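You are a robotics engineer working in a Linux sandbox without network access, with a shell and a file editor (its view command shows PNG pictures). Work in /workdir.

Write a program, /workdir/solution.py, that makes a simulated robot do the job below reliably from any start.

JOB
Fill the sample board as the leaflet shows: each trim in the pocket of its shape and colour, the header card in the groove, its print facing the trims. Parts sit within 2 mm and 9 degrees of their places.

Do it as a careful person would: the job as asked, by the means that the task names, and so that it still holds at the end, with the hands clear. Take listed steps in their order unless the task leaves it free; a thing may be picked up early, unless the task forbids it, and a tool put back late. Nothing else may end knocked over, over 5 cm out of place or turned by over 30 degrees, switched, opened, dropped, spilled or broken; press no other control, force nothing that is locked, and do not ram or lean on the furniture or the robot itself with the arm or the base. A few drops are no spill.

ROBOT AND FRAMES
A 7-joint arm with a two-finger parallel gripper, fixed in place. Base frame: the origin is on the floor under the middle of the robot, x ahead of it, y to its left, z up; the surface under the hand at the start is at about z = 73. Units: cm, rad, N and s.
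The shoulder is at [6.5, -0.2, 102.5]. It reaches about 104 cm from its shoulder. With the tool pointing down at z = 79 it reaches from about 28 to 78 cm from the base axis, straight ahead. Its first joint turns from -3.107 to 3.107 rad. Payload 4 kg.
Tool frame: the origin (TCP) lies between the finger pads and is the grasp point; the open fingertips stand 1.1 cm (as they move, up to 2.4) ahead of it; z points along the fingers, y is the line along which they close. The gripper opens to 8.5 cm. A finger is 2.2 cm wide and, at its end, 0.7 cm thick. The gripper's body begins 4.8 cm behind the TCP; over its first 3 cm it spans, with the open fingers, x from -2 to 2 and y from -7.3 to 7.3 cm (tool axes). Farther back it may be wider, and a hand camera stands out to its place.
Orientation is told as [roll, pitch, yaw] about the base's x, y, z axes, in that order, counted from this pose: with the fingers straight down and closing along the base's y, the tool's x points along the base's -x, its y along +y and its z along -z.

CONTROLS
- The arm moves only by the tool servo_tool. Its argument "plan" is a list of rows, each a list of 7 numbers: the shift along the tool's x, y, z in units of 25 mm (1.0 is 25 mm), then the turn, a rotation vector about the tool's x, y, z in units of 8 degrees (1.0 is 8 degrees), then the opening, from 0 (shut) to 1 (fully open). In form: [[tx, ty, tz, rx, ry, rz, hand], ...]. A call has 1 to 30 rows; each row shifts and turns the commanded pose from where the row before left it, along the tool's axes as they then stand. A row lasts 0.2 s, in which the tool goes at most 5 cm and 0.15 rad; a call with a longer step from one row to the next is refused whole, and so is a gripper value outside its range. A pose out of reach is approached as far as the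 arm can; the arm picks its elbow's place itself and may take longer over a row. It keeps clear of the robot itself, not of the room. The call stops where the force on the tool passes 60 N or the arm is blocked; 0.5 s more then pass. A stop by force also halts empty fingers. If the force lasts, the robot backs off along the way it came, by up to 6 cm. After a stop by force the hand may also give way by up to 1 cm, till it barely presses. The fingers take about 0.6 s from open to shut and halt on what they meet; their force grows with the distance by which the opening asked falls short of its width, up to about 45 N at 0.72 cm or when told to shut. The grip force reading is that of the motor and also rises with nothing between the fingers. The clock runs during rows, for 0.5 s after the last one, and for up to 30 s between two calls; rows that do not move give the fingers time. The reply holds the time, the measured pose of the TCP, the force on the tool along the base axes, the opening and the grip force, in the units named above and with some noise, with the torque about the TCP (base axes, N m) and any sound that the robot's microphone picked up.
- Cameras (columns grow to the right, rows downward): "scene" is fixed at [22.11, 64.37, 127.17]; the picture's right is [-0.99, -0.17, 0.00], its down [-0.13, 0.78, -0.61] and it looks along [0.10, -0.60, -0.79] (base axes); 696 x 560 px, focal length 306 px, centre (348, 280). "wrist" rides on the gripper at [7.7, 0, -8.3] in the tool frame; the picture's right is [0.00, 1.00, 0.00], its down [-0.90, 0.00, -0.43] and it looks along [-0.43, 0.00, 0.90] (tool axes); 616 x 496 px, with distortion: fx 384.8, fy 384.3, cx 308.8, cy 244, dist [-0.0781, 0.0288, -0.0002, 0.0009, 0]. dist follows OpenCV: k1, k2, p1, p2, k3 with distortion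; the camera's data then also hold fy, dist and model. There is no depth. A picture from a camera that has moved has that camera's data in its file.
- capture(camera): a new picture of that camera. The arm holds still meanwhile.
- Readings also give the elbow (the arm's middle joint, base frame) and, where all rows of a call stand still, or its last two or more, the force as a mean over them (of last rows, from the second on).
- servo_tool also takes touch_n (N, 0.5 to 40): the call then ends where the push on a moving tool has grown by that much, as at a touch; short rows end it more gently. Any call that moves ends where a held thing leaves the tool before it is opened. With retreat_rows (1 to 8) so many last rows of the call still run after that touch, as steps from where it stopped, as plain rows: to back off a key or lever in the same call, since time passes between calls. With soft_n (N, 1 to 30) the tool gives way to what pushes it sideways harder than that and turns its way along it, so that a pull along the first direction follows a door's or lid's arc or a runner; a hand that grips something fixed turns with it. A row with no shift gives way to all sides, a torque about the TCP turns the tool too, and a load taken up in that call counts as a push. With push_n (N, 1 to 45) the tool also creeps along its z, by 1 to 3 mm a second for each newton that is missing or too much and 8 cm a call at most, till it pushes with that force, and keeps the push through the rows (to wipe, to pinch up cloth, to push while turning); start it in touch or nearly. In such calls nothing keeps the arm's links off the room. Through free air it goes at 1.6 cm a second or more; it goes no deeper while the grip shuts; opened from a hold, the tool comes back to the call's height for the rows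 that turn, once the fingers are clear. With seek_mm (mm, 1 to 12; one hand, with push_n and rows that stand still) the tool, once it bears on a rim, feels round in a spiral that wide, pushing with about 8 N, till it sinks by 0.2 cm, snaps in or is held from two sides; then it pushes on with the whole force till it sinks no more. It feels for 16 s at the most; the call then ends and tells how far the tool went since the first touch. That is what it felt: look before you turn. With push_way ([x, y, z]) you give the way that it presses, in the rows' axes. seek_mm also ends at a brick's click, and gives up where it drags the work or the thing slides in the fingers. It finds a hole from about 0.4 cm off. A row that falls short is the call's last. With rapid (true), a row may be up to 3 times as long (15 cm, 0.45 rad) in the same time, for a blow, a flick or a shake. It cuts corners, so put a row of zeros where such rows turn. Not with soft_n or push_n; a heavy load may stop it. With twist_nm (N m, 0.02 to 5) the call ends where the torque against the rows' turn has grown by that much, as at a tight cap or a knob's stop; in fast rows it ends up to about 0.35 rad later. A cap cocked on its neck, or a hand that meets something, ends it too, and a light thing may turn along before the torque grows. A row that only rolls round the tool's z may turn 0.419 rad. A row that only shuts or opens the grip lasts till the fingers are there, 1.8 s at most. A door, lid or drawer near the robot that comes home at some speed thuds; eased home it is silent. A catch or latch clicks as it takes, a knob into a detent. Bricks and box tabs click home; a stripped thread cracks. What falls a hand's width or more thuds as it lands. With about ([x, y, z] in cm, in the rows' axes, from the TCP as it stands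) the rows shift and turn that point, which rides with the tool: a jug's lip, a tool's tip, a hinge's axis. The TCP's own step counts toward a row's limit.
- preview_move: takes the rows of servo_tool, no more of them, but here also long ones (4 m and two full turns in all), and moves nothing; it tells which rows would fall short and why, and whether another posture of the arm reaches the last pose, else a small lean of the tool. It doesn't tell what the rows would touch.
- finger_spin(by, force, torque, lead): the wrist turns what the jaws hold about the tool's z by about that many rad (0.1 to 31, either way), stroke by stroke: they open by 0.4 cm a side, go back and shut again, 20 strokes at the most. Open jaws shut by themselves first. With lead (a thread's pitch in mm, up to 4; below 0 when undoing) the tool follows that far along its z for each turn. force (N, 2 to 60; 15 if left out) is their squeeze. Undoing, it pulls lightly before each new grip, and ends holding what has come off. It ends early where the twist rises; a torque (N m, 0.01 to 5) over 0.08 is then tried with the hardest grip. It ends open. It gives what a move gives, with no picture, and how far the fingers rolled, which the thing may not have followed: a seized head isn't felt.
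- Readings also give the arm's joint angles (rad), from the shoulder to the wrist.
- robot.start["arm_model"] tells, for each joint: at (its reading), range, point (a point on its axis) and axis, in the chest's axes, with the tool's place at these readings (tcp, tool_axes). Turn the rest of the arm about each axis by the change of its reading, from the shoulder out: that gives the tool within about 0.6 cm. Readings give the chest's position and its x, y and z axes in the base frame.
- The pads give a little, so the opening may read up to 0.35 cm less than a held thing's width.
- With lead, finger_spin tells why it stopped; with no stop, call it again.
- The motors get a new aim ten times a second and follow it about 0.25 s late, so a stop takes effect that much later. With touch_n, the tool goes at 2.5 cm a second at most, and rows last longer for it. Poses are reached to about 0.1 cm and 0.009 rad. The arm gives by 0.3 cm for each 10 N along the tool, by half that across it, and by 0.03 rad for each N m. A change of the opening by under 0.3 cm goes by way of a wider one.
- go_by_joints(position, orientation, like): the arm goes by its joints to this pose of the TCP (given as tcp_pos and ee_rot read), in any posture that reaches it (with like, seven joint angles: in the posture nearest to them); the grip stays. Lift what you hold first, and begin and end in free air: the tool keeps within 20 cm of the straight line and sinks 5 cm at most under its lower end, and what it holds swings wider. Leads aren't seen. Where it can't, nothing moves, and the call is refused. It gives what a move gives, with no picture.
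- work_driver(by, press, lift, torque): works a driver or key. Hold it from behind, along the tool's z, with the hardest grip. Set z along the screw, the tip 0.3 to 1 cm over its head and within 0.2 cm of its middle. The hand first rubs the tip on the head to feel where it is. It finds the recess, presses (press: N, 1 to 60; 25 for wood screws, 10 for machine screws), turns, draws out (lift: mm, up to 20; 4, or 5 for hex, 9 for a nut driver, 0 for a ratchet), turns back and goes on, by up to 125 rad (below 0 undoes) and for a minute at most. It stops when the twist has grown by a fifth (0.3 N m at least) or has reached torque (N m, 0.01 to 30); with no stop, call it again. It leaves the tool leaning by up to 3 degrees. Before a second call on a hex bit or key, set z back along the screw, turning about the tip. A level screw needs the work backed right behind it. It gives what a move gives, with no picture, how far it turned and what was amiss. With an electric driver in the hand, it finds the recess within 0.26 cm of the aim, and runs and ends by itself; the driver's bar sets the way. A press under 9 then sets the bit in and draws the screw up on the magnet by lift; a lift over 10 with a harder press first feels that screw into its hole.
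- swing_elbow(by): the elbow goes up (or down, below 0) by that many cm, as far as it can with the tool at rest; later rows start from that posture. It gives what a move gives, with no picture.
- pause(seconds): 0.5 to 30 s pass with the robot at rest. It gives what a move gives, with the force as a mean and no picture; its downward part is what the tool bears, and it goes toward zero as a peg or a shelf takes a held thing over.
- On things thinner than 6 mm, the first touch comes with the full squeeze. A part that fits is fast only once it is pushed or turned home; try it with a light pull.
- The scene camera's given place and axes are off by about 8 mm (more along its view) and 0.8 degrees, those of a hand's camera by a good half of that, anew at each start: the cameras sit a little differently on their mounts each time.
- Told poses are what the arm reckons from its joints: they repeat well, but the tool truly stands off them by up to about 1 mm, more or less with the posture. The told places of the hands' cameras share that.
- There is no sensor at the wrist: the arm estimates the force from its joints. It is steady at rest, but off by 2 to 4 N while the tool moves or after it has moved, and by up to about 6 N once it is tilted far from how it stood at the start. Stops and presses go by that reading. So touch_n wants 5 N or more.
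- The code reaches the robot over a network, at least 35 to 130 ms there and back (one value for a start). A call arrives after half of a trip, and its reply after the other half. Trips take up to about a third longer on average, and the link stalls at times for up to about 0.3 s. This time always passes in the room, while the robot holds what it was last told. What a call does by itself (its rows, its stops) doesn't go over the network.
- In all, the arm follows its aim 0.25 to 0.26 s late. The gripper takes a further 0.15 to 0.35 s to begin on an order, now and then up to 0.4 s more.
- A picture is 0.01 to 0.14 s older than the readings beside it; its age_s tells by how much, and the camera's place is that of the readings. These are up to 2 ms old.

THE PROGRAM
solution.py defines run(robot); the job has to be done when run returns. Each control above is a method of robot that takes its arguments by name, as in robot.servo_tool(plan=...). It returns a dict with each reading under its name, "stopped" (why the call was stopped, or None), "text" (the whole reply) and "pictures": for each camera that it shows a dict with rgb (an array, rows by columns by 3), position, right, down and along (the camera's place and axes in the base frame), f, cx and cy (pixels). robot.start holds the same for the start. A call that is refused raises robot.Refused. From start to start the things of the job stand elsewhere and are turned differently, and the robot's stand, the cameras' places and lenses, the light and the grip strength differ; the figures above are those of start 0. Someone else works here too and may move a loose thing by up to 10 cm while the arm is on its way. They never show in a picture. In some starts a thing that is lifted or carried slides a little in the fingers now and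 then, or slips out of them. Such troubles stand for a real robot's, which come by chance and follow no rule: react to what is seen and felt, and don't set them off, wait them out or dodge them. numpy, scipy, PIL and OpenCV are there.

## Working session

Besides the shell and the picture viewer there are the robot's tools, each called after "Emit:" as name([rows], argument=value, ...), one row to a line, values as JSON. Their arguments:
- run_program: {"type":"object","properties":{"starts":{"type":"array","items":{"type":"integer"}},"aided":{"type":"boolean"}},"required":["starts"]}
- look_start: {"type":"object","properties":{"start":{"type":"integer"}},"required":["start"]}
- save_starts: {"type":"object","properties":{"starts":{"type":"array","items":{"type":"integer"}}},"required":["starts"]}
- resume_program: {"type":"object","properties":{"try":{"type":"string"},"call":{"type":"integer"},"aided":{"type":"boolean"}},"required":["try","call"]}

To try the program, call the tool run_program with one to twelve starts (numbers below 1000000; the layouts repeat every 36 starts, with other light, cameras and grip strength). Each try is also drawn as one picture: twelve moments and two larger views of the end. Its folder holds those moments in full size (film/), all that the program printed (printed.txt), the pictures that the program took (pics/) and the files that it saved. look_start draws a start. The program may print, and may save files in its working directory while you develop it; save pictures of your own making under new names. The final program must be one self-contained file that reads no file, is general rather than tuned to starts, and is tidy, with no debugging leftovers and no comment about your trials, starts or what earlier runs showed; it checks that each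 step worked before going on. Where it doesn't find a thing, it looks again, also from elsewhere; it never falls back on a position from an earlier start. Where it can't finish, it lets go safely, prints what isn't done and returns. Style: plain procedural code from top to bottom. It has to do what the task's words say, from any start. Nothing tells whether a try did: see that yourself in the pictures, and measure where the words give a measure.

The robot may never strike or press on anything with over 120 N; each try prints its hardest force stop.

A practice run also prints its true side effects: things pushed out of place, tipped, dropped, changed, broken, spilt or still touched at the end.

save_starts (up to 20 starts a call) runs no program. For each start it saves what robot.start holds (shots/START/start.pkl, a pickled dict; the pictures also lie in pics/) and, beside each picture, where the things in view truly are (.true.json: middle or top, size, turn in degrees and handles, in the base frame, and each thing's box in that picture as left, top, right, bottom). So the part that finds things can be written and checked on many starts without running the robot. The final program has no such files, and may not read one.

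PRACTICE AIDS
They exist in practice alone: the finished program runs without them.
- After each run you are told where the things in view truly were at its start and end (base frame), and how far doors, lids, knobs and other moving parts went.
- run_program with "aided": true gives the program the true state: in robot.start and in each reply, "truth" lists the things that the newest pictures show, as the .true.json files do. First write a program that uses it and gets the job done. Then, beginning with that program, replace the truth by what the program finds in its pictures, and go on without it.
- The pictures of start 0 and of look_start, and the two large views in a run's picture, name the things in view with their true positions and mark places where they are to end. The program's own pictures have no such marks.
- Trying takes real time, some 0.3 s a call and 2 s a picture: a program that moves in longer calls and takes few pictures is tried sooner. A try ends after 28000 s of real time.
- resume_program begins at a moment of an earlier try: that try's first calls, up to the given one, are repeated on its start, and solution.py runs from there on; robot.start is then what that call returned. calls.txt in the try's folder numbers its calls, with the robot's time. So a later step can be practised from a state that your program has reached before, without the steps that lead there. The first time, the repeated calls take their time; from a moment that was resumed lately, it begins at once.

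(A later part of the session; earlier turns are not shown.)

```bash
cd /workdir && cat parts/30_trims.py parts/40_room.py
```

```text
# ---------------------------------------------------------------- seeing the trims

def lathe(*profile):
    angles = np.arange(28) * np.pi / 14
    return np.array([[r * np.cos(a), r * np.sin(a), z] for r, z in profile for a in angles])


def block(length, width, low, high, bevel=0.0):
    corners = [[sx * (length / 2 - cut[0]), sy * (width / 2 - cut[1]), z]
               for cut in (1 - np.eye(3)) * bevel for sx in (-1, 1) for sy in (-1, 1)
               for z in (low + cut[2], high - cut[2])]
    return np.unique(corners, axis=0)


# Each shape as convex pieces.
SHAPES = {
    "drum lock": [lathe((0.84, 0), (0.9, 0.06), (0.9, 1.92), (0.82, 2.0)),
                  lathe((0.62, 1.9), (0.62, 2.72), (0.54, 2.8))],
    "twin lock": [block(2.6, 1.3, 0, 1.93, 0.15), block(1.96, 0.81, 1.7, 2.6, 0.1)],
    "bell end": [lathe((0.75, 0), (0.75, 1.0), (0.68, 1.5), (0.54, 1.8), (0.42, 2.0))],
    "buckle": [block(4.4, 2.7, 0, 1.2)],
    "card": [block(14.0, 0.3, 0, 5.5)]}
CARD_PRINT = block(14.0, 0.0, 1.0, 5.5) - [0, 0.15, 0]
BELL_HOLE = lathe((0.25, 2.0))

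# Each colour's hue and its tolerance in degrees, and its least saturation.
HUES = {"red": (0, 12, 0.36), "yellow": (48, 11, 0.42), "green": (130, 25, 0.2),
        "blue": (228, 12, 0.36), "header": (215, 12, 0.3)}

# The ways a trim can rest: the turn from upright, and the yaw after which its outline repeats.
ROUND_RESTS = (((0, 0, 0), 1), ((90, 0, 0), 360), ((180, 0, 0), 1))
RESTS = {"drum lock": ROUND_RESTS, "bell end": ROUND_RESTS,
         "twin lock": (((0, 0, 0), 180), ((90, 0, 0), 360), ((0, 90, 0), 360), ((180, 0, 0), 180)),
         "buckle": (((0, 0, 0), 180), ((90, 0, 0), 180), ((0, 90, 0), 180))}
ATTITUDES = {kind: np.array([turn(UP * yaw * DEG) @ turn(np.array(tilt) * DEG)
                             for tilt, period in RESTS[kind] for yaw in range(0, period, 4)])
             for kind in KINDS}
ANY_WAY = (0.5, 0.5, 0.5, 0.3, 0.3, 0.3)


def sliding(kind, pose):
    """The slack for fitting a trim that keeps its height and tilt."""
    return 0.5, 0.5, 0, 0, 0, 0 if kind in ROUND and abs(pose[2, 2]) > 0.99 else 0.1


def middle_of(kind, pose):
    return carry(pose, UP * SIZES[kind][2] / 2)


def has_colour(rgb, colour, strength=1.0):
    hsv = cv2.cvtColor(np.ascontiguousarray(rgb, np.float32), cv2.COLOR_RGB2HSV)
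    hue, tolerance, saturation = HUES[colour]
    needed = strength * np.maximum(saturation * np.minimum(hsv[..., 2], 125), 13)
    return (hsv[..., 1] * hsv[..., 2] > needed) & (abs(wrap(hsv[..., 0] - hue, 360)) < tolerance / strength)


def colour_edges(view, pixels, normals, colour, reach):
    """Where a colour ends along each normal, and whether it clearly does."""
    steps, colours = profiles(view, pixels, normals, reach)
    own = has_colour(colours, colour)
    tint = cv2.cvtColor(np.float32([[[HUES[colour][0], 0.8, 1]]]), cv2.COLOR_HSV2RGB)[0]
    ground = unit((colours * (~own * (steps > -1))[..., None]).sum(1) + 10)
    contrast = tint - ground * (ground * tint).sum(1, keepdims=True)
    offsets, peak = steepest_rise(steps, -(colours * contrast[:, None]).sum(2),
                                  np.roll(own, 3, 1) & ~np.roll(own, -5, 1))
    index = np.arange(len(pixels))
    return pixels + normals * offsets[:, None], own[index, peak - 3] & ~own[index, peak + 5]


def colour_patches(view, colour, ignored):
    """Outlines of the patches of a colour that are wholly in sight."""
    mask = has_colour(cv2.GaussianBlur(view.rgb, (0, 0), 0.7), colour) & (ignored == 0)
    mask = cv2.morphologyEx(mask.astype(np.uint8), cv2.MORPH_CLOSE, np.ones((3, 3)))
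    mask = cv2.morphologyEx(mask, cv2.MORPH_OPEN, np.ones((3, 3)))
    patches = []
    for outline in cv2.findContours(mask, cv2.RETR_EXTERNAL, cv2.CHAIN_APPROX_NONE)[0]:
        pixels = outline[:, 0].astype(float)
        if cv2.contourArea(outline) > 60 and in_sight(view, pixels).all():
            normals = unit(np.roll(pixels, 3, 0) - np.roll(pixels, -3, 0))[:, ::-1] * [1, -1]
            pixels, good = colour_edges(view, pixels, normals, colour, 3)
            if good.mean() > 0.45:
                patches.append(pixels[good])
    return patches


def match_patch(view, outline, floor_z):
    """For each kind: how far each resting attitude's outline misses a patch, and where it lies."""
    extent = (outline @ COMPASS.T).max(0)
    spot = at_height(view, [COMPASS.T @ extent / 12], floor_z + 1.0)[0]
    pixel = project(view, spot)
    slope = (project(view, spot + 0.1 * np.eye(3)[:2]) - pixel) * 10
    ray = spot - view.pose[:3, 3]
    matches = {}
    for kind in KINDS:
        corners = (np.vstack(SHAPES[kind]) - UP * SIZES[kind][2] / 2) @ ATTITUDES[kind].swapaxes(1, 2)
        middles = spot + np.outer(-corners[..., 2].min(1) - 1.0, ray / ray[2])
        misses = extent - (project(view, corners + middles[:, None]) @ COMPASS.T).max(1)
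        shifts = misses @ COMPASS / 12
        misses -= shifts @ COMPASS.T
        misses -= np.clip(misses.mean(1, keepdims=True), -0.6, 0.6)
        middles[:, :2] += shifts @ np.linalg.inv(slope)
        scale = 0.35 + 0.02 * np.linalg.norm(slope, 2)
        matches[kind] = np.sqrt((misses ** 2).mean(1)) / scale, middles
    return matches


def silhouette(view, pose, pieces, spacing):
    """Points of a shape on its outline in a view, their pixels and the outward normals."""
    flats = [project(view, carry(pose, piece)).astype(np.float32) for piece in pieces]
    hulls = [cv2.convexHull(flat, returnPoints=False)[:, 0] for flat in flats]
    found = []
    for index, (piece, flat, hull) in enumerate(zip(pieces, flats, hulls)):
        sides = np.roll(flat[hull], -1, 0) - flat[hull]
        ends = np.r_[0, np.cumsum(np.linalg.norm(sides, axis=1))]
        stations = np.arange(spacing / 2, ends[-1], spacing)
        side = np.searchsorted(ends, stations) - 1
        share = ((stations - ends[side]) / np.diff(ends)[side])[:, None]
        points = piece[hull[side]] * (1 - share) + piece[np.roll(hull, -1)[side]] * share
        rows = np.c_[points, project(view, carry(pose, points)), unit(sides[side, ::-1] * [1, -1])]
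        for other in set(range(len(pieces))) - {index}:
            polygon = flats[other][hulls[other]]
            rows = rows[[cv2.pointPolygonTest(polygon, tuple(row[3:5]), True) <= 0 for row in rows]]
        found.append(rows)
    return np.split(np.vstack(found), [3, 5], axis=1)


def grazing(view, pixels, normals):
    """Which outline points lie at the foot of a wall seen so steeply that it mirrors the ground."""
    outward = np.c_[normals, ((view.centre - pixels) / view.focal * normals).sum(1)]
    rise = unit(outward) @ view.pose[2, :3]
    return (-0.45 < rise) & (rise < -0.05)


def outline_edges(view, pose, pieces, colour, reach):
    """The sharp edges along a shape's outline (shape points, pixels, normals), and for each point
    of it that is in sight whether the colour only fades out there, as it does on gloss."""
    points, pixels, normals = silhouette(view, pose, pieces, 2.0)
    shown = in_sight(view, pixels) & in_sight(view, pixels + 4 * normals)
    shown &= ~grazing(view, pixels, normals)
    if not shown.any():
        return (points[shown], pixels[shown], normals[shown]), shown[shown]
    found, good = colour_edges(view, pixels, normals, colour, reach)
    chroma = np.ptp(profiles(view, found, normals, 3)[1], axis=2)
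    good &= chroma[:, 8] - chroma[:, 14] > 0.5 * (chroma[:, :4] - chroma[:, -4:]).mean(1)
    good &= shown & in_sight(view, found)
    own = has_colour(profiles(view, pixels - 4 * normals, normals, 5)[1], colour)
    fading = own[:, :20].any(1) & ~own[:, -1] & ~good
    return (points[good], found[good], normals[good]), fading[shown]


def hole_edges(view, pose, colour, reach):
    """The same for the dark hole in a bell end's top, which stays sharp in any light."""
    points, pixels, normals = silhouette(view, pose, [BELL_HOLE], 0.8)
    shown = in_sight(view, pixels) & (unit(view.pose[:3, 3] - pose[:3, 3]) @ pose[:3, 2] > 0.55)
    if not shown.any():
        return (points[shown], pixels[shown], normals[shown]), shown[shown]
    steps, colours = profiles(view, pixels, normals, reach)
    shade, chroma = colours.max(2), np.ptp(colours, axis=2)
    rim = np.roll(chroma * has_colour(colours, colour, 0.3), -4, 1) > 1.5 * np.roll(chroma, 5, 1)
    offsets, peak = steepest_rise(steps, shade, rim)
    index = np.arange(len(points))
    good = shown & rim[index, peak] & (shade[index, peak - 4] < 0.7 * shade[index, peak + 4])
    found = pixels + normals * offsets[:, None]
    return (points[good], found[good], normals[good]), ~shown[shown]


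def fit_trim(views, part, pose, slack, lowest=0.0, axes=np.eye(3), reaches=(6, 3, 2)):
    """A part's pose refined on its edges above a level of its own, and the share that then agrees.

    slack tells how far it may be off: along the axes, then about them. Gloss washes the colour
    out toward the outline, so an edge may be found somewhat inside it.
    """
    pieces = [np.maximum(piece, (-np.inf, -np.inf, lowest))
              for piece in ([CARD_PRINT] if part.kind == "card" else SHAPES[part.kind])]
    start, change = pose, np.zeros(7)

    def moved(x):
        x = x[:6] * slack
        return pose_of(start[:3, 3] + axes @ x[:3], turn(axes @ x[3:]) @ start[:3, :3])

    def insets(x):
        return np.concatenate([edge_misses(view, moved(x), edges) for view, edges, _ in found])

    def misses(x):
        return insets(x) - 0.5 - np.tanh(0.3 * x[6])

    for reach in reaches:
        found = [(view, *outline_edges(view, pose, pieces, part.colour, reach + 0.5)) for view in views]
        if part.kind == "bell end":
            found += [(view, *hole_edges(view, pose, part.colour, reach + 0.5)) for view in views]
        if len(insets(change)) < 8:
            return start, 0.0
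        for spread in (reach, reach / 2, reach / 2.5):
            now = misses(change)
            slopes = np.array([misses(change + 0.01 * way) - now for way in np.eye(7)]) * 100
            weighted = slopes / (1 + (now / spread) ** 2)
            change = change - np.linalg.solve(weighted @ slopes.T + np.eye(7), weighted @ now + change)
            change[6] = np.clip(change[6], -5, 5)
        pose = moved(change)
    fading = np.concatenate([fading for *_, fading in found])
    return pose, ((abs(insets(change) - 0.7) < 1.6).sum() + 0.5 * fading.sum()) / max(len(fading), 16)


# ---------------------------------------------------------------- seeing what stands about

# Each thing's shape, the side of the board where it is looked for, and the mix of red, green
# and blue in which it stands out from the table.
LEAFLET_LEAN = turn([-30 * DEG, 0, 0])
FIXTURES = {
    "left tray": (block(12.6, 25.0, 0, 1.1, 0.3), (-21, 2), (-0.3, -0.3, -0.3)),
    "right tray": (block(12.6, 25.0, 0, 1.1, 0.3), (21, 2), (-0.3, -0.3, -0.3)),
    "label box": (block(12.4, 11.0, 0, 7.0, 0.5), (-38, 5), (-0.8, -0.3, 0.3)),
    "shirts": (block(19.0, 23.0, 0, 4.2, 1.0), (45, 2), (-0.8, 0.4, 0.4)),
    "leaflet": (block(42.0, 0.1, 0, 30.0) @ LEAFLET_LEAN.T, (0, 22), (0.5, 0.5, 0.5)),
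    "holder": (block(15.2, 4.4, 0, 0.8), (0, 15), (1.0, 0.0, -1.0))}
PRINT_MIX = (-0.7, 0.0, 0.7)


def fit_fixture(views, pose, shape, mix):
    """The pose near a given one at which a shape's outline stands out most, and by how much."""
    shades = [cv2.GaussianBlur(np.log(view.rgb + 10) @ np.float32(mix), (0, 0), 1) for view in views]
    for step, count in ((1.0, 7), (0.4, 3), (0.15, 3), (0.06, 2)):
        ticks = np.arange(-count, count + 1) * step
        trials = np.array([pose @ level_pose((x, y, 0), spin * 3 * DEG)
                           for x in ticks for y in ticks for spin in ticks])
        total, seen = np.zeros(len(trials)), 1
        for view, shade in zip(views, shades):
            points, pixels, normals = silhouette(view, pose, [shape], 20 * np.sqrt(step))
            shown = in_sight(view, pixels)
            if shown.sum() < 5:
                continue
            pixels = project(view, points[shown] @ trials[:, :3, :3].swapaxes(1, 2)
                             + trials[:, None, :3, 3])
            inner, outer = (pixels + side * normals[shown] * (1 + 9 * step) for side in (-1, 1))
            contrast = np.tanh((sample(shade, inner) - sample(shade, outer)) / 0.4)
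            total += (contrast * in_sight(view, inner) * in_sight(view, outer)).sum(1)
            seen += shown.sum()
        pose = trials[total.argmax()]
    return pose, total.max() / seen


def floor_under(job, point):
    if (abs(carry(inverse(job.board), point)[:2]) < (11.5, 9.5)).all():
        return job.board[2, 3]
    on_tray = any((abs(carry(inverse(pose), point)[:2]) < (6.3, 12.5)).all()
                  for name, pose in job.fixtures.items() if "tray" in name)
    return job.table_z + TRAY_FLOOR * on_tray


def corners_of(part):
    return carry(part.pose, np.vstack(SHAPES[part.kind]))


def known_shapes(job, colour, without=None):
    """What is known to show about that colour: its stripe, the trims and the card."""
    alike = [name for name in HUES if abs(HUES[name][0] - HUES[colour][0]) < 20]
    stripes = [carry(job.board, block(*STRIPE[1:], 0, 0) + (x, STRIPE[0], 0))
               for x, name in zip(COLUMN_X, job.columns) if name in alike]
    return stripes + [corners_of(part) for part in job.parts
                      if part.colour in alike and part.pose is not None and part is not without]


def in_the_way(solids, points, eye):
    """Which obstacles hide any of the points from an eye."""
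    ways = unit(eye - points)
    starts = solids.frames[:, :3, :3] @ (points + 0.7 * ways).T + solids.frames[:, :3, 3:]
    ways = solids.frames[:, :3, :3] @ ways.T + 1e-9
    near, far = ((side * np.sign(ways) * solids.halves[..., None] - starts) / ways for side in (-1, 1))
    reach = np.linalg.norm(eye - points, axis=1)
    return (np.maximum(near.max(1), 0) < np.minimum(far.min(1), reach)).any(1)


def views_on(job, views, part, pose):
    """The views with a mask on what hides a part at a pose, and on other things of its colour."""
    solids, corners = obstacles(job, without=part), carry(pose, np.vstack(SHAPES[part.kind]))
    if part.kind == "card":
        corners = carry(pose, CARD_PRINT)
    masked = []
    for view in views:
        ahead = in_the_way(solids, corners, view.pose[:3, 3])
        boxes = [carry(inverse(frame), block(2, 2, -1, 1) * half)
                 for frame, half in zip(solids.frames[ahead], solids.halves[ahead])]
        masked.append(hiding(view, boxes + known_shapes(job, part.colour, without=part)))
    return masked


def fit_part(job, views, part, pose, slack, **options):
    return fit_trim(views_on(job, views, part, pose), part, pose, slack, **options)


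def sightings(job, views, colour):
    """The unexplained patches of a colour, grouped by the spot where they lie."""
    groups = []
    for view in views:
        for outline in colour_patches(view, colour, mask_of(view, known_shapes(job, colour))):
            spot = at_height(view, [outline.mean(0)], job.table_z + 1.4)[0]
            floor_z = floor_under(job, spot)
            spot = at_height(view, [outline.mean(0)], floor_z + 1.0)[0]
            x, y, _ = carry(inverse(job.fixtures["leaflet"]), spot)
            if abs(x) < 21 and y > 0:
                continue
            group = next((group for group in groups if np.linalg.norm(group.spot - spot) < 1.3), None)
            if group is None:
                group = SimpleNamespace(spot=spot, views=[], matches=[])
                groups.append(group)
            group.views.append(view)
            group.matches.append(match_patch(view, outline, floor_z))
    return groups


def best_rest(group, kind):
    """How badly a kind of trim explains a group of patches, its pose, and the views that agree."""
    misses, middles = (np.array(column) for column in zip(*(match[kind] for match in group.matches)))
    costs = np.minimum(misses - 2, 0.02 * (misses - 2)).sum(0) + 0.25 * (1 - ATTITUDES[kind][:, 2, 2])
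    best = costs.argmin()
    agree = misses[:, best] <= max(2.0, misses[:, best].min())
    rest = ATTITUDES[kind][best]
    pose = pose_of(middles[agree, best].mean(0) - rest[:, 2] * SIZES[kind][2] / 2, rest)
    return costs[best], pose, [view for view, good in zip(group.views, agree) if good]


def spot_trims(job, views):
    """Note where the views show trims that were missing or are no longer where they were."""
    for colour in COLOURS:
        parts = [part for part in job.parts if part.colour == colour]
        rests = [[best_rest(group, part.kind) for part in parts] for group in sightings(job, views, colour)]
        costs = np.array([[rest[0] for rest in row] for row in rests]).reshape(-1, len(parts))
        for row, column in zip(*linear_sum_assignment(costs)):
            part, (cost, pose, agreeing) = parts[column], rests[row][column]
            if cost >= 0:
                continue
            pose, share = fit_part(job, agreeing, part, pose, sliding(part.kind, pose))
            dbg("spot", colour, part.kind, len(agreeing), cost, share, pose[:3, 3], pose[2, 2], part.pose is None)  #DBG
            if share > 0.5 and (part.pose is None or share > 0.9 and cost < -1 and not part.seated):
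                part.pose, part.seated = pose, False


def place_of(job, part):
    if part.kind == "card":
        return job.board @ pose_of((0, GROOVE_Y, -POCKET_DEPTH))
    x = COLUMN_X[job.columns.index(part.colour)]
    return job.board @ pose_of((x, POCKETS[part.kind][0], -POCKET_DEPTH))


def check_seat(job, views, part):
    """Note and tell whether the views show a part in its place; on the rim it would seem shifted."""
    place = place_of(job, part)
    verdicts = []
    for view in views:
        pose, share = fit_part(job, [view], part, place, sliding(part.kind, place), lowest=POCKET_DEPTH - 0.07)
        distance, angle = apart(place, pose)
        dbg("seat?", part.colour, part.kind, share, (inverse(place) @ pose)[:2, 3], angle / DEG)  #DBG
        verdicts.append(share > 0.55 and distance < 0.17 and angle < 7 * DEG)
    part.seated = np.mean(verdicts) > 0.5
    if part.seated:
        part.pose = place
    return part.seated


def follow_board(job, view):
    """Bring the board's pose up to date from a view, leaving out what the parts hide."""
    view = hiding(view, [np.maximum(corners_of(part), (-np.inf, -np.inf, job.board[2, 3] + 0.2))
                         for part in job.parts if part.pose is not None])
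    board = fit_rims(view, job.board)
    if board is None:
        board = fit_rims(view, job.board, reaches=(25, 12, 6, 3, 2))
    dbg("board", None if board is None else (board[:3, 3] - job.board[:3, 3], wrap(heading(board[:, 0]) - heading(job.board[:, 0])) / DEG))  #DBG
    if board is not None:
        job.board = board
        for part in job.parts:
            if part.seated:
                part.pose = place_of(job, part)
```

```bash
cd /workdir && cat parts/50_arm.py parts/60_plan.py
```

```text
# ---------------------------------------------------------------- the arm and the hand

def hand_pose(position, yaw, pitch=0.0):
    """Fingers down, turned by yaw; a pitch above 0 leans the hand away from its camera's side."""
    return pose_of(position, turn(UP * yaw) @ turn([0, pitch, 0]) @ TOOL_DOWN)


def tool_pose(reply):
    rotation = Rotation.from_euler("xyz", reply["ee_rot"]).as_matrix()
    return pose_of(reply["tcp_pos"], rotation @ TOOL_DOWN)


def tip_reach(opening):
    """How far the fingertips stand ahead of the TCP: they swing on links 5.75 cm long."""
    return np.sqrt(5.75 ** 2 - (opening / 2 - 0.57) ** 2) - 3.3


def measure_arm(start):
    model = start["arm_model"]
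    points = np.array(model["point"] + [model["tcp"]], float) + start["chest position"]
    lengths = np.linalg.norm(np.diff(points[[1, 3, 5, 7]], axis=0), axis=1)
    return SimpleNamespace(shoulder=np.r_[points[0, :2], points[1, 2]],
                           upper=lengths[0], fore=lengths[1], hand=lengths[2])


def wrist_of(arm, pose):
    return pose[:3, 3] - arm.hand * pose[:3, 2] - arm.shoulder


def last_joint(arm, pose):
    """The last joint's angle at a pose with the elbow up, or None where that is out of reach."""
    wrist = wrist_of(arm, pose)
    span = np.linalg.norm(wrist)
    if not 26.0 < span < arm.upper + arm.fore - 1.8:
        return None
    side = unit(np.array([-wrist[1], wrist[0], 0]))
    droop = np.arccos((span ** 2 + arm.fore ** 2 - arm.upper ** 2) / (2 * span * arm.fore))
    fore = turn(side * droop) @ wrist / span @ pose[:3, :3]
    hinge = unit(np.array([fore[1], -fore[0], 0]))
    angle = np.arctan2(hinge[0], -hinge[1])
    bend = np.arccos(np.clip(fore[2], -1, 1))
    if 12 * DEG < bend < 110 * DEG and pose[:3, :3] @ hinge @ side > 0.2 and abs(angle) < 167 * DEG:
        return angle
    return None


def lean_and_yaw(pose):
    axis = np.array([pose[1, 2], -pose[0, 2], 0])
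    lean = unit(axis) * np.arctan2(np.linalg.norm(axis), -pose[2, 2])
    return lean, heading((turn(-lean) @ pose[:3, :3] @ TOOL_DOWN)[:, 0])


def yaw_change(job, start, end):
    """The turn about the vertical between two poses that keeps the last joint in its range."""
    joint = last_joint(job.arm, end)
    change = lean_and_yaw(end)[1] - lean_and_yaw(start)[1]
    if joint is None:
        return wrap(change)
    expected = joint - job.reply["joint angles"][6] + wrap(
        heading(wrist_of(job.arm, end)) - heading(wrist_of(job.arm, start)))
    return expected + wrap(change - expected)


def line(start, end, step=4.5, spin=None):
    """Poses from start to end, one for each row; spin is the turn about the vertical."""
    (lean, yaw), (end_lean, end_yaw) = lean_and_yaw(start), lean_and_yaw(end)
    spin = wrap(end_yaw - yaw) if spin is None else spin
    shift = end[:3, 3] - start[:3, 3]
    angle = np.hypot(spin, np.linalg.norm(end_lean - lean))
    count = 1 + int(max(np.linalg.norm(shift) / step, angle / 0.12))
    return [pose_of(start[:3, 3] + shift * t,
                    turn(lean + (end_lean - lean) * t) @ turn(UP * (yaw + spin * t)) @ TOOL_DOWN)
            for t in np.arange(1, count + 1) / count]


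def send(job, poses, pressing=False, **options):
    """Move through the poses, one row each. True if nothing stopped the arm.

    Rows count from the commanded pose, which isn't told; job.aim follows it from the readings.
    """
    for first in range(0, len(poses), 30):
        rows = []
        for pose in poses[first:first + 30]:
            step = inverse(job.aim) @ pose
            rows.append(np.r_[step[:3, 3] / 2.5, turn_vector(step[:3, :3]) / (8 * DEG),
                              min(job.opening / FULL_OPENING, 1.0)].tolist())
            job.aim = pose
        job.reply = job.robot.servo_tool(plan=rows, **options)
        job.tool = tool_pose(job.reply)
        distance, angle = apart(job.aim, job.tool)
        if job.reply["stopped"] or distance > 1.5 or angle > 0.06:
            dbg("STOP", str(job.reply["stopped"])[:60], distance, angle, job.reply["contact_force"], job.reply["opening"], job.reply["joint angles"])  #DBG
            touched = "touch_n" in options and angle < 0.02
            job.aim = pose_of(job.tool[:3, 3], job.aim[:3, :3]) if touched else job.tool
            return False
    if not pressing:
        error = inverse(job.aim) @ job.tool
        job.aim = job.aim @ pose_of(error[:3, 3] * (0.4 if distance < 0.15 else 0.9),
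                                    turn(0.15 * turn_vector(error[:3, :3])))
    return True


def glide(job, pose, step=4.5):
    return send(job, line(job.aim, pose, step) + [pose])


def set_opening(job, opening):
    job.opening = opening
    send(job, [job.aim] * 3)


def feel_down(job, depth, step=0.1, force=5):
    """Lower the tool until it touches something. True if it did."""
    return not send(job, line(job.aim, shifted(job.aim, -depth * UP), step), touch_n=force)


def finger_sections(opening):
    """A finger with its links, from the tip back, as rows of z, half x, inner y and outer y."""
    tip, half = tip_reach(opening), opening / 2
    return np.array([(tip, 1.1, half, half + 0.7), (tip - 1.2, 1.1, half, half + 1.3),
                     (tip - 3.7, 1.1, half, half + 1.5), (tip - 4.7, 1.5, half + 0.1, half + 3.2),
                     (-4.8, 2.0, 0.4 * half + 0.4, 5.3 + 0.45 * half),
                     (-7.8, 2.0, 0.5, 6.3 + 0.25 * half)])


def look(job):
    """A picture from the hand's camera, with the tool's pose and the fingers masked."""
    view = make_view(job.robot.capture(camera="wrist")["pictures"]["wrist"], job.tool @ job.mount)
    view.tool = job.tool
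    sections = finger_sections(job.reply["opening"])
    return hiding(view, [
        carry(job.tool, [(sign * x, side * y, z) for z, x, *ys in pair for y in ys for sign in (-1, 1)])
        for side in (-1, 1) for pair in zip(sections, sections[1:])])


# ---------------------------------------------------------------- keeping clear and planning

# The things round the board as boxes: middle, size, and how far to stay off.
TRAY_BOXES = [((0, 0, 0), (12.6, 25.0, 2 * TRAY_FLOOR), 0.1)] + [
    box for side in (-1, 1) for box in (((6.0 * side, 0, 0), (0.9, 25.3, 2.2), 0.1),
                                        ((0, 12.2 * side, 0), (12.9, 0.9, 2.2), 0.1))]
BOXES = {"left tray": TRAY_BOXES, "right tray": TRAY_BOXES,
         "label box": [((0, 0, 0), (12.4, 11.0, 14.0), 0.5), ((0, -5.5, 0), (10.5, 3.0, 14.0), 0.5),
                       ((0, -4.0, 0), (6.4, 9.6, 15.0), 0.8)],
         "shirts": [((0, 0, 0), (19.0, 23.0, 8.4), 0.5)],
         "leaflet": [((0, 8.0, 10.0), (42.0, 16.0, 40.0), 0.6)],
         "holder": [((0, 0, 0), (15.4, 4.4, 1.6), 0.3), ((0, 0, 0), (15.4, 2.0, 3.6), 0.3)]}
BOARD_BOXES = [((0, 0, -0.9), (23.0, 19.0, 1.8), 0.1), ((0, GROOVE_Y, 0), (15.2, 1.8, 1.2), 0.1),
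               ((0, 0, -10 - FACE_HEIGHT), (400, 400, 20), 0.1)]
UNSEEN_BOXES = [((side * 75, 50, 0), (60, 60, 50), 0.5) for side in (-1, 1)]

# How high above a trim's underside the fingertips may take it, the best first.
RISES = {"drum lock": (0.7, 1.3), "twin lock": (0.7, 1.3), "bell end": (0.65, 0.9),
         "buckle": (0.62, 0.85)}
RISES_LYING = (0.25, 0.55)
PITCHES = np.r_[-40:20:10, 20:61:5] * DEG
PICK_PLAY = 1.3
RELEASE_PLAY = 0.7


def obstacles(job, without=None):
    """Everything that the hand has to keep off, as boxes whose upright edges may be rounded."""
    rows = [(job.board, *box, 0.0) for box in BOARD_BOXES + UNSEEN_BOXES]
    for name, pose in job.fixtures.items():
        lean = pose_of(rotation=LEAFLET_LEAN) if name == "leaflet" else np.eye(4)
        rows += [(pose @ lean, *box, 0.0) for box in BOXES[name]]
    for part in job.parts:
        if part is not without and part.pose is not None:
            size = SIZES[part.kind]
            margin = 0.5 if part.kind == "card" else 0.08 if part.seated else 0.25
            rows.append((part.pose, UP * size[2] / 2, size, margin, size[0] / 2 * (part.kind in ROUND)))
    poses, middles, sizes, margins, radii = zip(*rows)
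    return SimpleNamespace(
        frames=np.array([inverse(pose @ pose_of(middle)) for pose, middle in zip(poses, middles)]),
        halves=np.array(sizes) / 2, margins=np.array(margins), radii=np.array(radii))


@lru_cache(maxsize=64)
def hand_points(opening):
    """Points on the fingers, cameras and wrist in the tool frame, each with the room it needs."""
    sections = finger_sections(opening)[::-1]
    fingers = []
    for z in sections[-1, 0] - np.r_[0:2:0.5, 2:10:1.0]:
        width, *sides = (np.interp(z, sections[:, 0], column) for column in sections.T[1:])
        fingers += product(np.linspace(-width, width, 5), np.outer((-1, 1), sides).ravel(), [z])
    wrist = [(*way * 4.9, z) for way in COMPASS[::2] for z in np.arange(-8.3, -36, -2.3)]
    ticks = np.linspace(-2.2, 2.2, 4)
    camera = carry(CAMERA_MOUNT, list(product(ticks, ticks, (0, -1.5, -3))))
    module = list(product((5.0, 8.0), 2.1 * ticks, (-15.0, -17.0, -19.5)))
    points = np.vstack([fingers, wrist, camera, module])
    return np.c_[points, np.clip(-0.12 * (points[:, 2] + 1), 0, 0.5)]


def part_points(kind, pose):
    """Points on the box round a part, in the form that hand_points has."""
    length, width, height = SIZES[kind]
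    points = carry(pose, list(product(np.linspace(-length / 2, length / 2, int(length) + 2),
                                      (-width / 2, 0, width / 2), (0, height))))
    return np.c_[points, np.zeros(len(points))]


def gaps(solids, pose, points):
    """The room left between each obstacle and the points at a pose."""
    frames = solids.frames @ pose
    beyond = abs(frames[:, :3, :3] @ points[:, :3].T + frames[:, :3, 3:]) - solids.halves[..., None]
    (x, y, z), radii = beyond.swapaxes(0, 1), solids.radii[:, None]

    def join(a, b):
        return np.sqrt(np.maximum(a, 0) ** 2 + np.maximum(b, 0) ** 2) + np.minimum(np.maximum(a, b), 0)

    return (join(join(x + radii, y + radii) - radii, z) - points[:, 3]).min(1) - solids.margins


def awkwardness(job, solids, pose, points):
    """A cost for the hand at a pose: small with room to spare, and over 10 where it is too tight."""
    joint = last_joint(job.arm, pose)
    if joint is None or last_joint(job.arm, shifted(pose, 6 * UP)) is None:
        return np.inf
    room = gaps(solids, pose, points)
    if (room < -0.7 * solids.margins).any():
        return np.inf
    crowding = 2 * (np.maximum(1 - room / 0.8, 0) ** 2).sum()
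    return 0.04 * joint ** 2 + crowding + (10 - 30 * room.min()) * (room.min() < 0)


def out_of_sight(job, solids, kind, pose, tool):
    """Whether something hides a trim's middle from the camera of a hand at that pose."""
    return in_the_way(solids, middle_of(kind, pose)[None], (tool @ job.mount)[:3, 3]).any()


def closing_ways(kind, pose):
    """The yaws of the hand at which the fingers close squarely on a trim, with its width there."""
    if kind not in ROUND:
        return [(heading(pose[:, axis]) + side * np.pi / 2, SIZES[kind][axis])
                for axis in (0, 1) for side in (-1, 1) if abs(pose[2, axis]) < 0.6]
    if abs(pose[2, 2]) > 0.99:
        return [(heading(way), SIZES[kind][0]) for way in COMPASS]
    return [(heading(side * pose[:, 2]), SIZES[kind][0]) for side in (-1, 1)]


def grips_on(kind, pose, purpose):
    """Ways to take a trim, each with the tilt after which it rests again.

    A trim that is only to go elsewhere may be taken askew: the closing pads turn it square.
    """
    corners = carry(pose, np.vstack(SHAPES[kind]))
    body = carry(pose, UP * min(0.4 * SIZES[kind][2], 1.0))
    standing = abs(pose[2, 2]) > 0.7
    rises = RISES[kind] if standing else RISES_LYING
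    skews = (0, -15, 15, -30, 30) if purpose == "elsewhere" and not (standing and kind in ROUND) else (0,)
    for (yaw, width), pitch, rise in product(closing_ways(kind, pose), PITCHES, rises):
        ahead, axis, _ = turn(UP * yaw).T
        lean = np.arctan2(pose[:3, 2] @ ahead, pose[2, 2])
        quarters = round(lean / (np.pi / 2))
        tilt = (quarters - (purpose == "upright") * np.sign(quarters)) * np.pi / 2 - lean
        if not -46 * DEG < pitch + tilt < 61 * DEG:
            continue
        tool = hand_pose(body, yaw, pitch)
        tip = body + tool[:3, 0] * 1.1 * np.clip(pitch / (45 * DEG), -1, 1)
        tip[2] = corners[:, 2].min() + rise + 1.1 * abs(np.sin(pitch))
        if abs(tilt) > 45 * DEG:
            next_up = turn(-tilt * axis) @ UP
            needed = (corners @ next_up).min() + 0.3 + 1.1 * abs(np.sin(pitch + tilt))
            tip += ahead * (needed - tip @ next_up) / (ahead @ next_up)
        tool[:3, 3] = tip - tool[:3, 2] * tip_reach(width)
        cost = 2 * abs(pitch) + 2 * max(-pitch, 0) + (pitch + tilt) ** 2 + 1.5 * rises.index(rise)
        for skew in np.array(skews) * DEG:
            opening = (width + 2.2 * abs(np.sin(skew))) / np.cos(skew) + PICK_PLAY
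            yield SimpleNamespace(cost=cost + 10 * abs(skew), width=width, opening=round(opening, 2),
                                  pick=level_pose(body, skew) @ shifted(tool, -body),
                                  hold=inverse(pose) @ tool, tilt=turn(tilt * axis))


def free_spots(job, solids, near):
    """Spots on the trays and in front of the board where a trim can be put down, nearest first."""
    spots = [carry(pose, (0, y, TRAY_FLOOR)) for name, pose in job.fixtures.items() if "tray" in name
             for y in np.arange(-8, 8.1, 2)]
    spots.sort(key=lambda spot: np.linalg.norm(spot - near))
    spots += [carry(job.board, (x, -14, -FACE_HEIGHT)) for x in np.arange(-9, 9.1, 3)]
    probe = np.array([(*way * radius, 0.5, 0) for way in COMPASS for radius in (0.5, 2.0, 3.5)])
    return [spot for spot in spots if gaps(solids, pose_of(spot), probe).min() > 0]


def pocket_goals(job, part, pose, grip):
    """The trim's poses in its pocket, each with a cost for the turn that leads there."""
    place = place_of(job, part)
    for way in COMPASS[::1 if part.kind in ROUND else 12]:
        goal = place @ level_pose((0, 0, 0), heading(way))
        if part.kind in ROUND:
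            goal = goal @ level_pose((0, 0, 0), -heading(grip.hold[:, 1]))
        yield 0.05 * apart(pose, goal)[1], goal


def spot_goals(part, pose, tilt, spots):
    """The trim's poses when it is put down on the free spots."""
    for (rank, spot), way in product(enumerate(spots), COMPASS[::2]):
        goal = pose_of(rotation=turn(UP * heading(way)) @ tilt @ pose[:3, :3])
        lowest = carry(goal, np.vstack(SHAPES[part.kind]))[:, 2].min()
        yield 0.1 * rank, shifted(goal, spot - np.r_[middle_of(part.kind, goal)[:2], lowest])


def moves_for(job, part, pose, purpose):
    """Moves that bring a trim to its "pocket", put it down more "upright" or just "elsewhere"."""
    solids = obstacles(job, without=part)
    spots = [] if purpose == "pocket" else free_spots(job, solids, pose[:3, 3])
    grips = list(grips_on(part.kind, pose, purpose))
    for grip in grips:
        grip.cost += awkwardness(job, solids, grip.pick, hand_points(grip.opening))
        grip.cost += 4 * (grip.cost < np.inf and out_of_sight(job, solids, part.kind, pose, grip.pick))
    moves, useful = [], 0
    for grip in sorted((grip for grip in grips if grip.cost < np.inf), key=lambda grip: grip.cost):
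        goals = (pocket_goals(job, part, pose, grip) if purpose == "pocket"
                 else spot_goals(part, pose, grip.tilt, spots))
        points = hand_points(grip.width + RELEASE_PLAY)
        found = [SimpleNamespace(pick=grip.pick, put=goal @ grip.hold, goal=goal, final=purpose == "pocket",
                                 width=grip.width, opening=grip.opening,
                                 cost=grip.cost + cost + awkwardness(job, solids, goal @ grip.hold, points))
                 for cost, goal in goals]
        moves += [move for move in found if move.cost < np.inf]
        useful += any(move.cost - grip.cost < 10 for move in found)
        if useful >= (20 if purpose == "pocket" else 3):
            break
    return sorted(moves, key=lambda move: move.cost)


def plan_move(job, part):
    """The next move for a trim: straight on toward its pocket if it can, else by way of a free spot."""
    def onward(pose):
        return moves_for(job, part, pose, "pocket" if pose[2, 2] > 0.99 else "upright")[:1]

    moves = onward(part.pose)
    if not moves or moves[0].cost > 12:
        for detour in moves_for(job, part, part.pose, "elsewhere")[:60:3]:
            if any(move.cost < 12 for move in onward(detour.goal)):
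                detour.cost += 4
                moves.append(detour)
                break
    return min(moves, key=lambda move: move.cost, default=None)


def route(job, goal, points, solids):
    """Up above any trim, across on the lowest line that is clear of everything, and down."""
    start = job.aim
    spin = yaw_change(job, start, goal)
    for z in job.table_z + np.arange(3.6, 35):
        first, last = (shifted(pose, UP * max(z - carry(pose, points[:, :3])[:, 2].min(), 0))
                       for pose in (start, goal))
        if all(gaps(solids, pose, points).min() > 0.8 for pose in [first] + line(first, last, 1.0, spin)):
            break
    return line(start, first, 3.0) + [first] + line(first, last, spin=spin) + [last] + line(last, goal, 2.5)


def travel(job, goal, held=None):
    """Go to a pose, if need be by way of the middle of the board. True if the hand got there."""
    points = hand_points(max(job.opening, job.reply["opening"]))
    if held is not None:
        points = np.vstack([points, part_points(held.kind, held.in_hand)])
    solids = obstacles(job, without=held)
    if send(job, route(job, goal, points, solids) + [goal]):
        return True
    if held is not None and not holding(job, held):
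        return False
    middle = job.board[:3, 3]
    hub = hand_pose(middle + 16 * UP, heading(job.arm.shoulder - middle))
    return (send(job, route(job, hub, points, solids))
            and send(job, route(job, goal, points, solids) + [goal]))


def view_of(job, target, distance, yaw=None, pitch=25 * DEG):
    """Look at a target from the free viewpoint nearest to the wanted one."""
    yaw = heading(job.arm.shoulder - target) if yaw is None else yaw
    job.opening = FULL_OPENING
    solids, points = obstacles(job), hand_points(FULL_OPENING)
    changes = sorted(product(range(-180, 180, 15), range(-30, 31, 5), (0, 4, 8, 14)),
                     key=lambda change: abs(change[0]) + 6 * abs(change[1]) + 12 * change[2])
    for spin, lean, farther in changes:
        pose = hand_pose((0, 0, 0), yaw + spin * DEG, pitch + lean * DEG)
        pose = shifted(pose, target - carry(pose @ CAMERA_MOUNT, UP * (distance + farther)))
        if last_joint(job.arm, pose) is not None and gaps(solids, pose, points).min() > 3:
            travel(job, pose)
            break
    return look(job)
```

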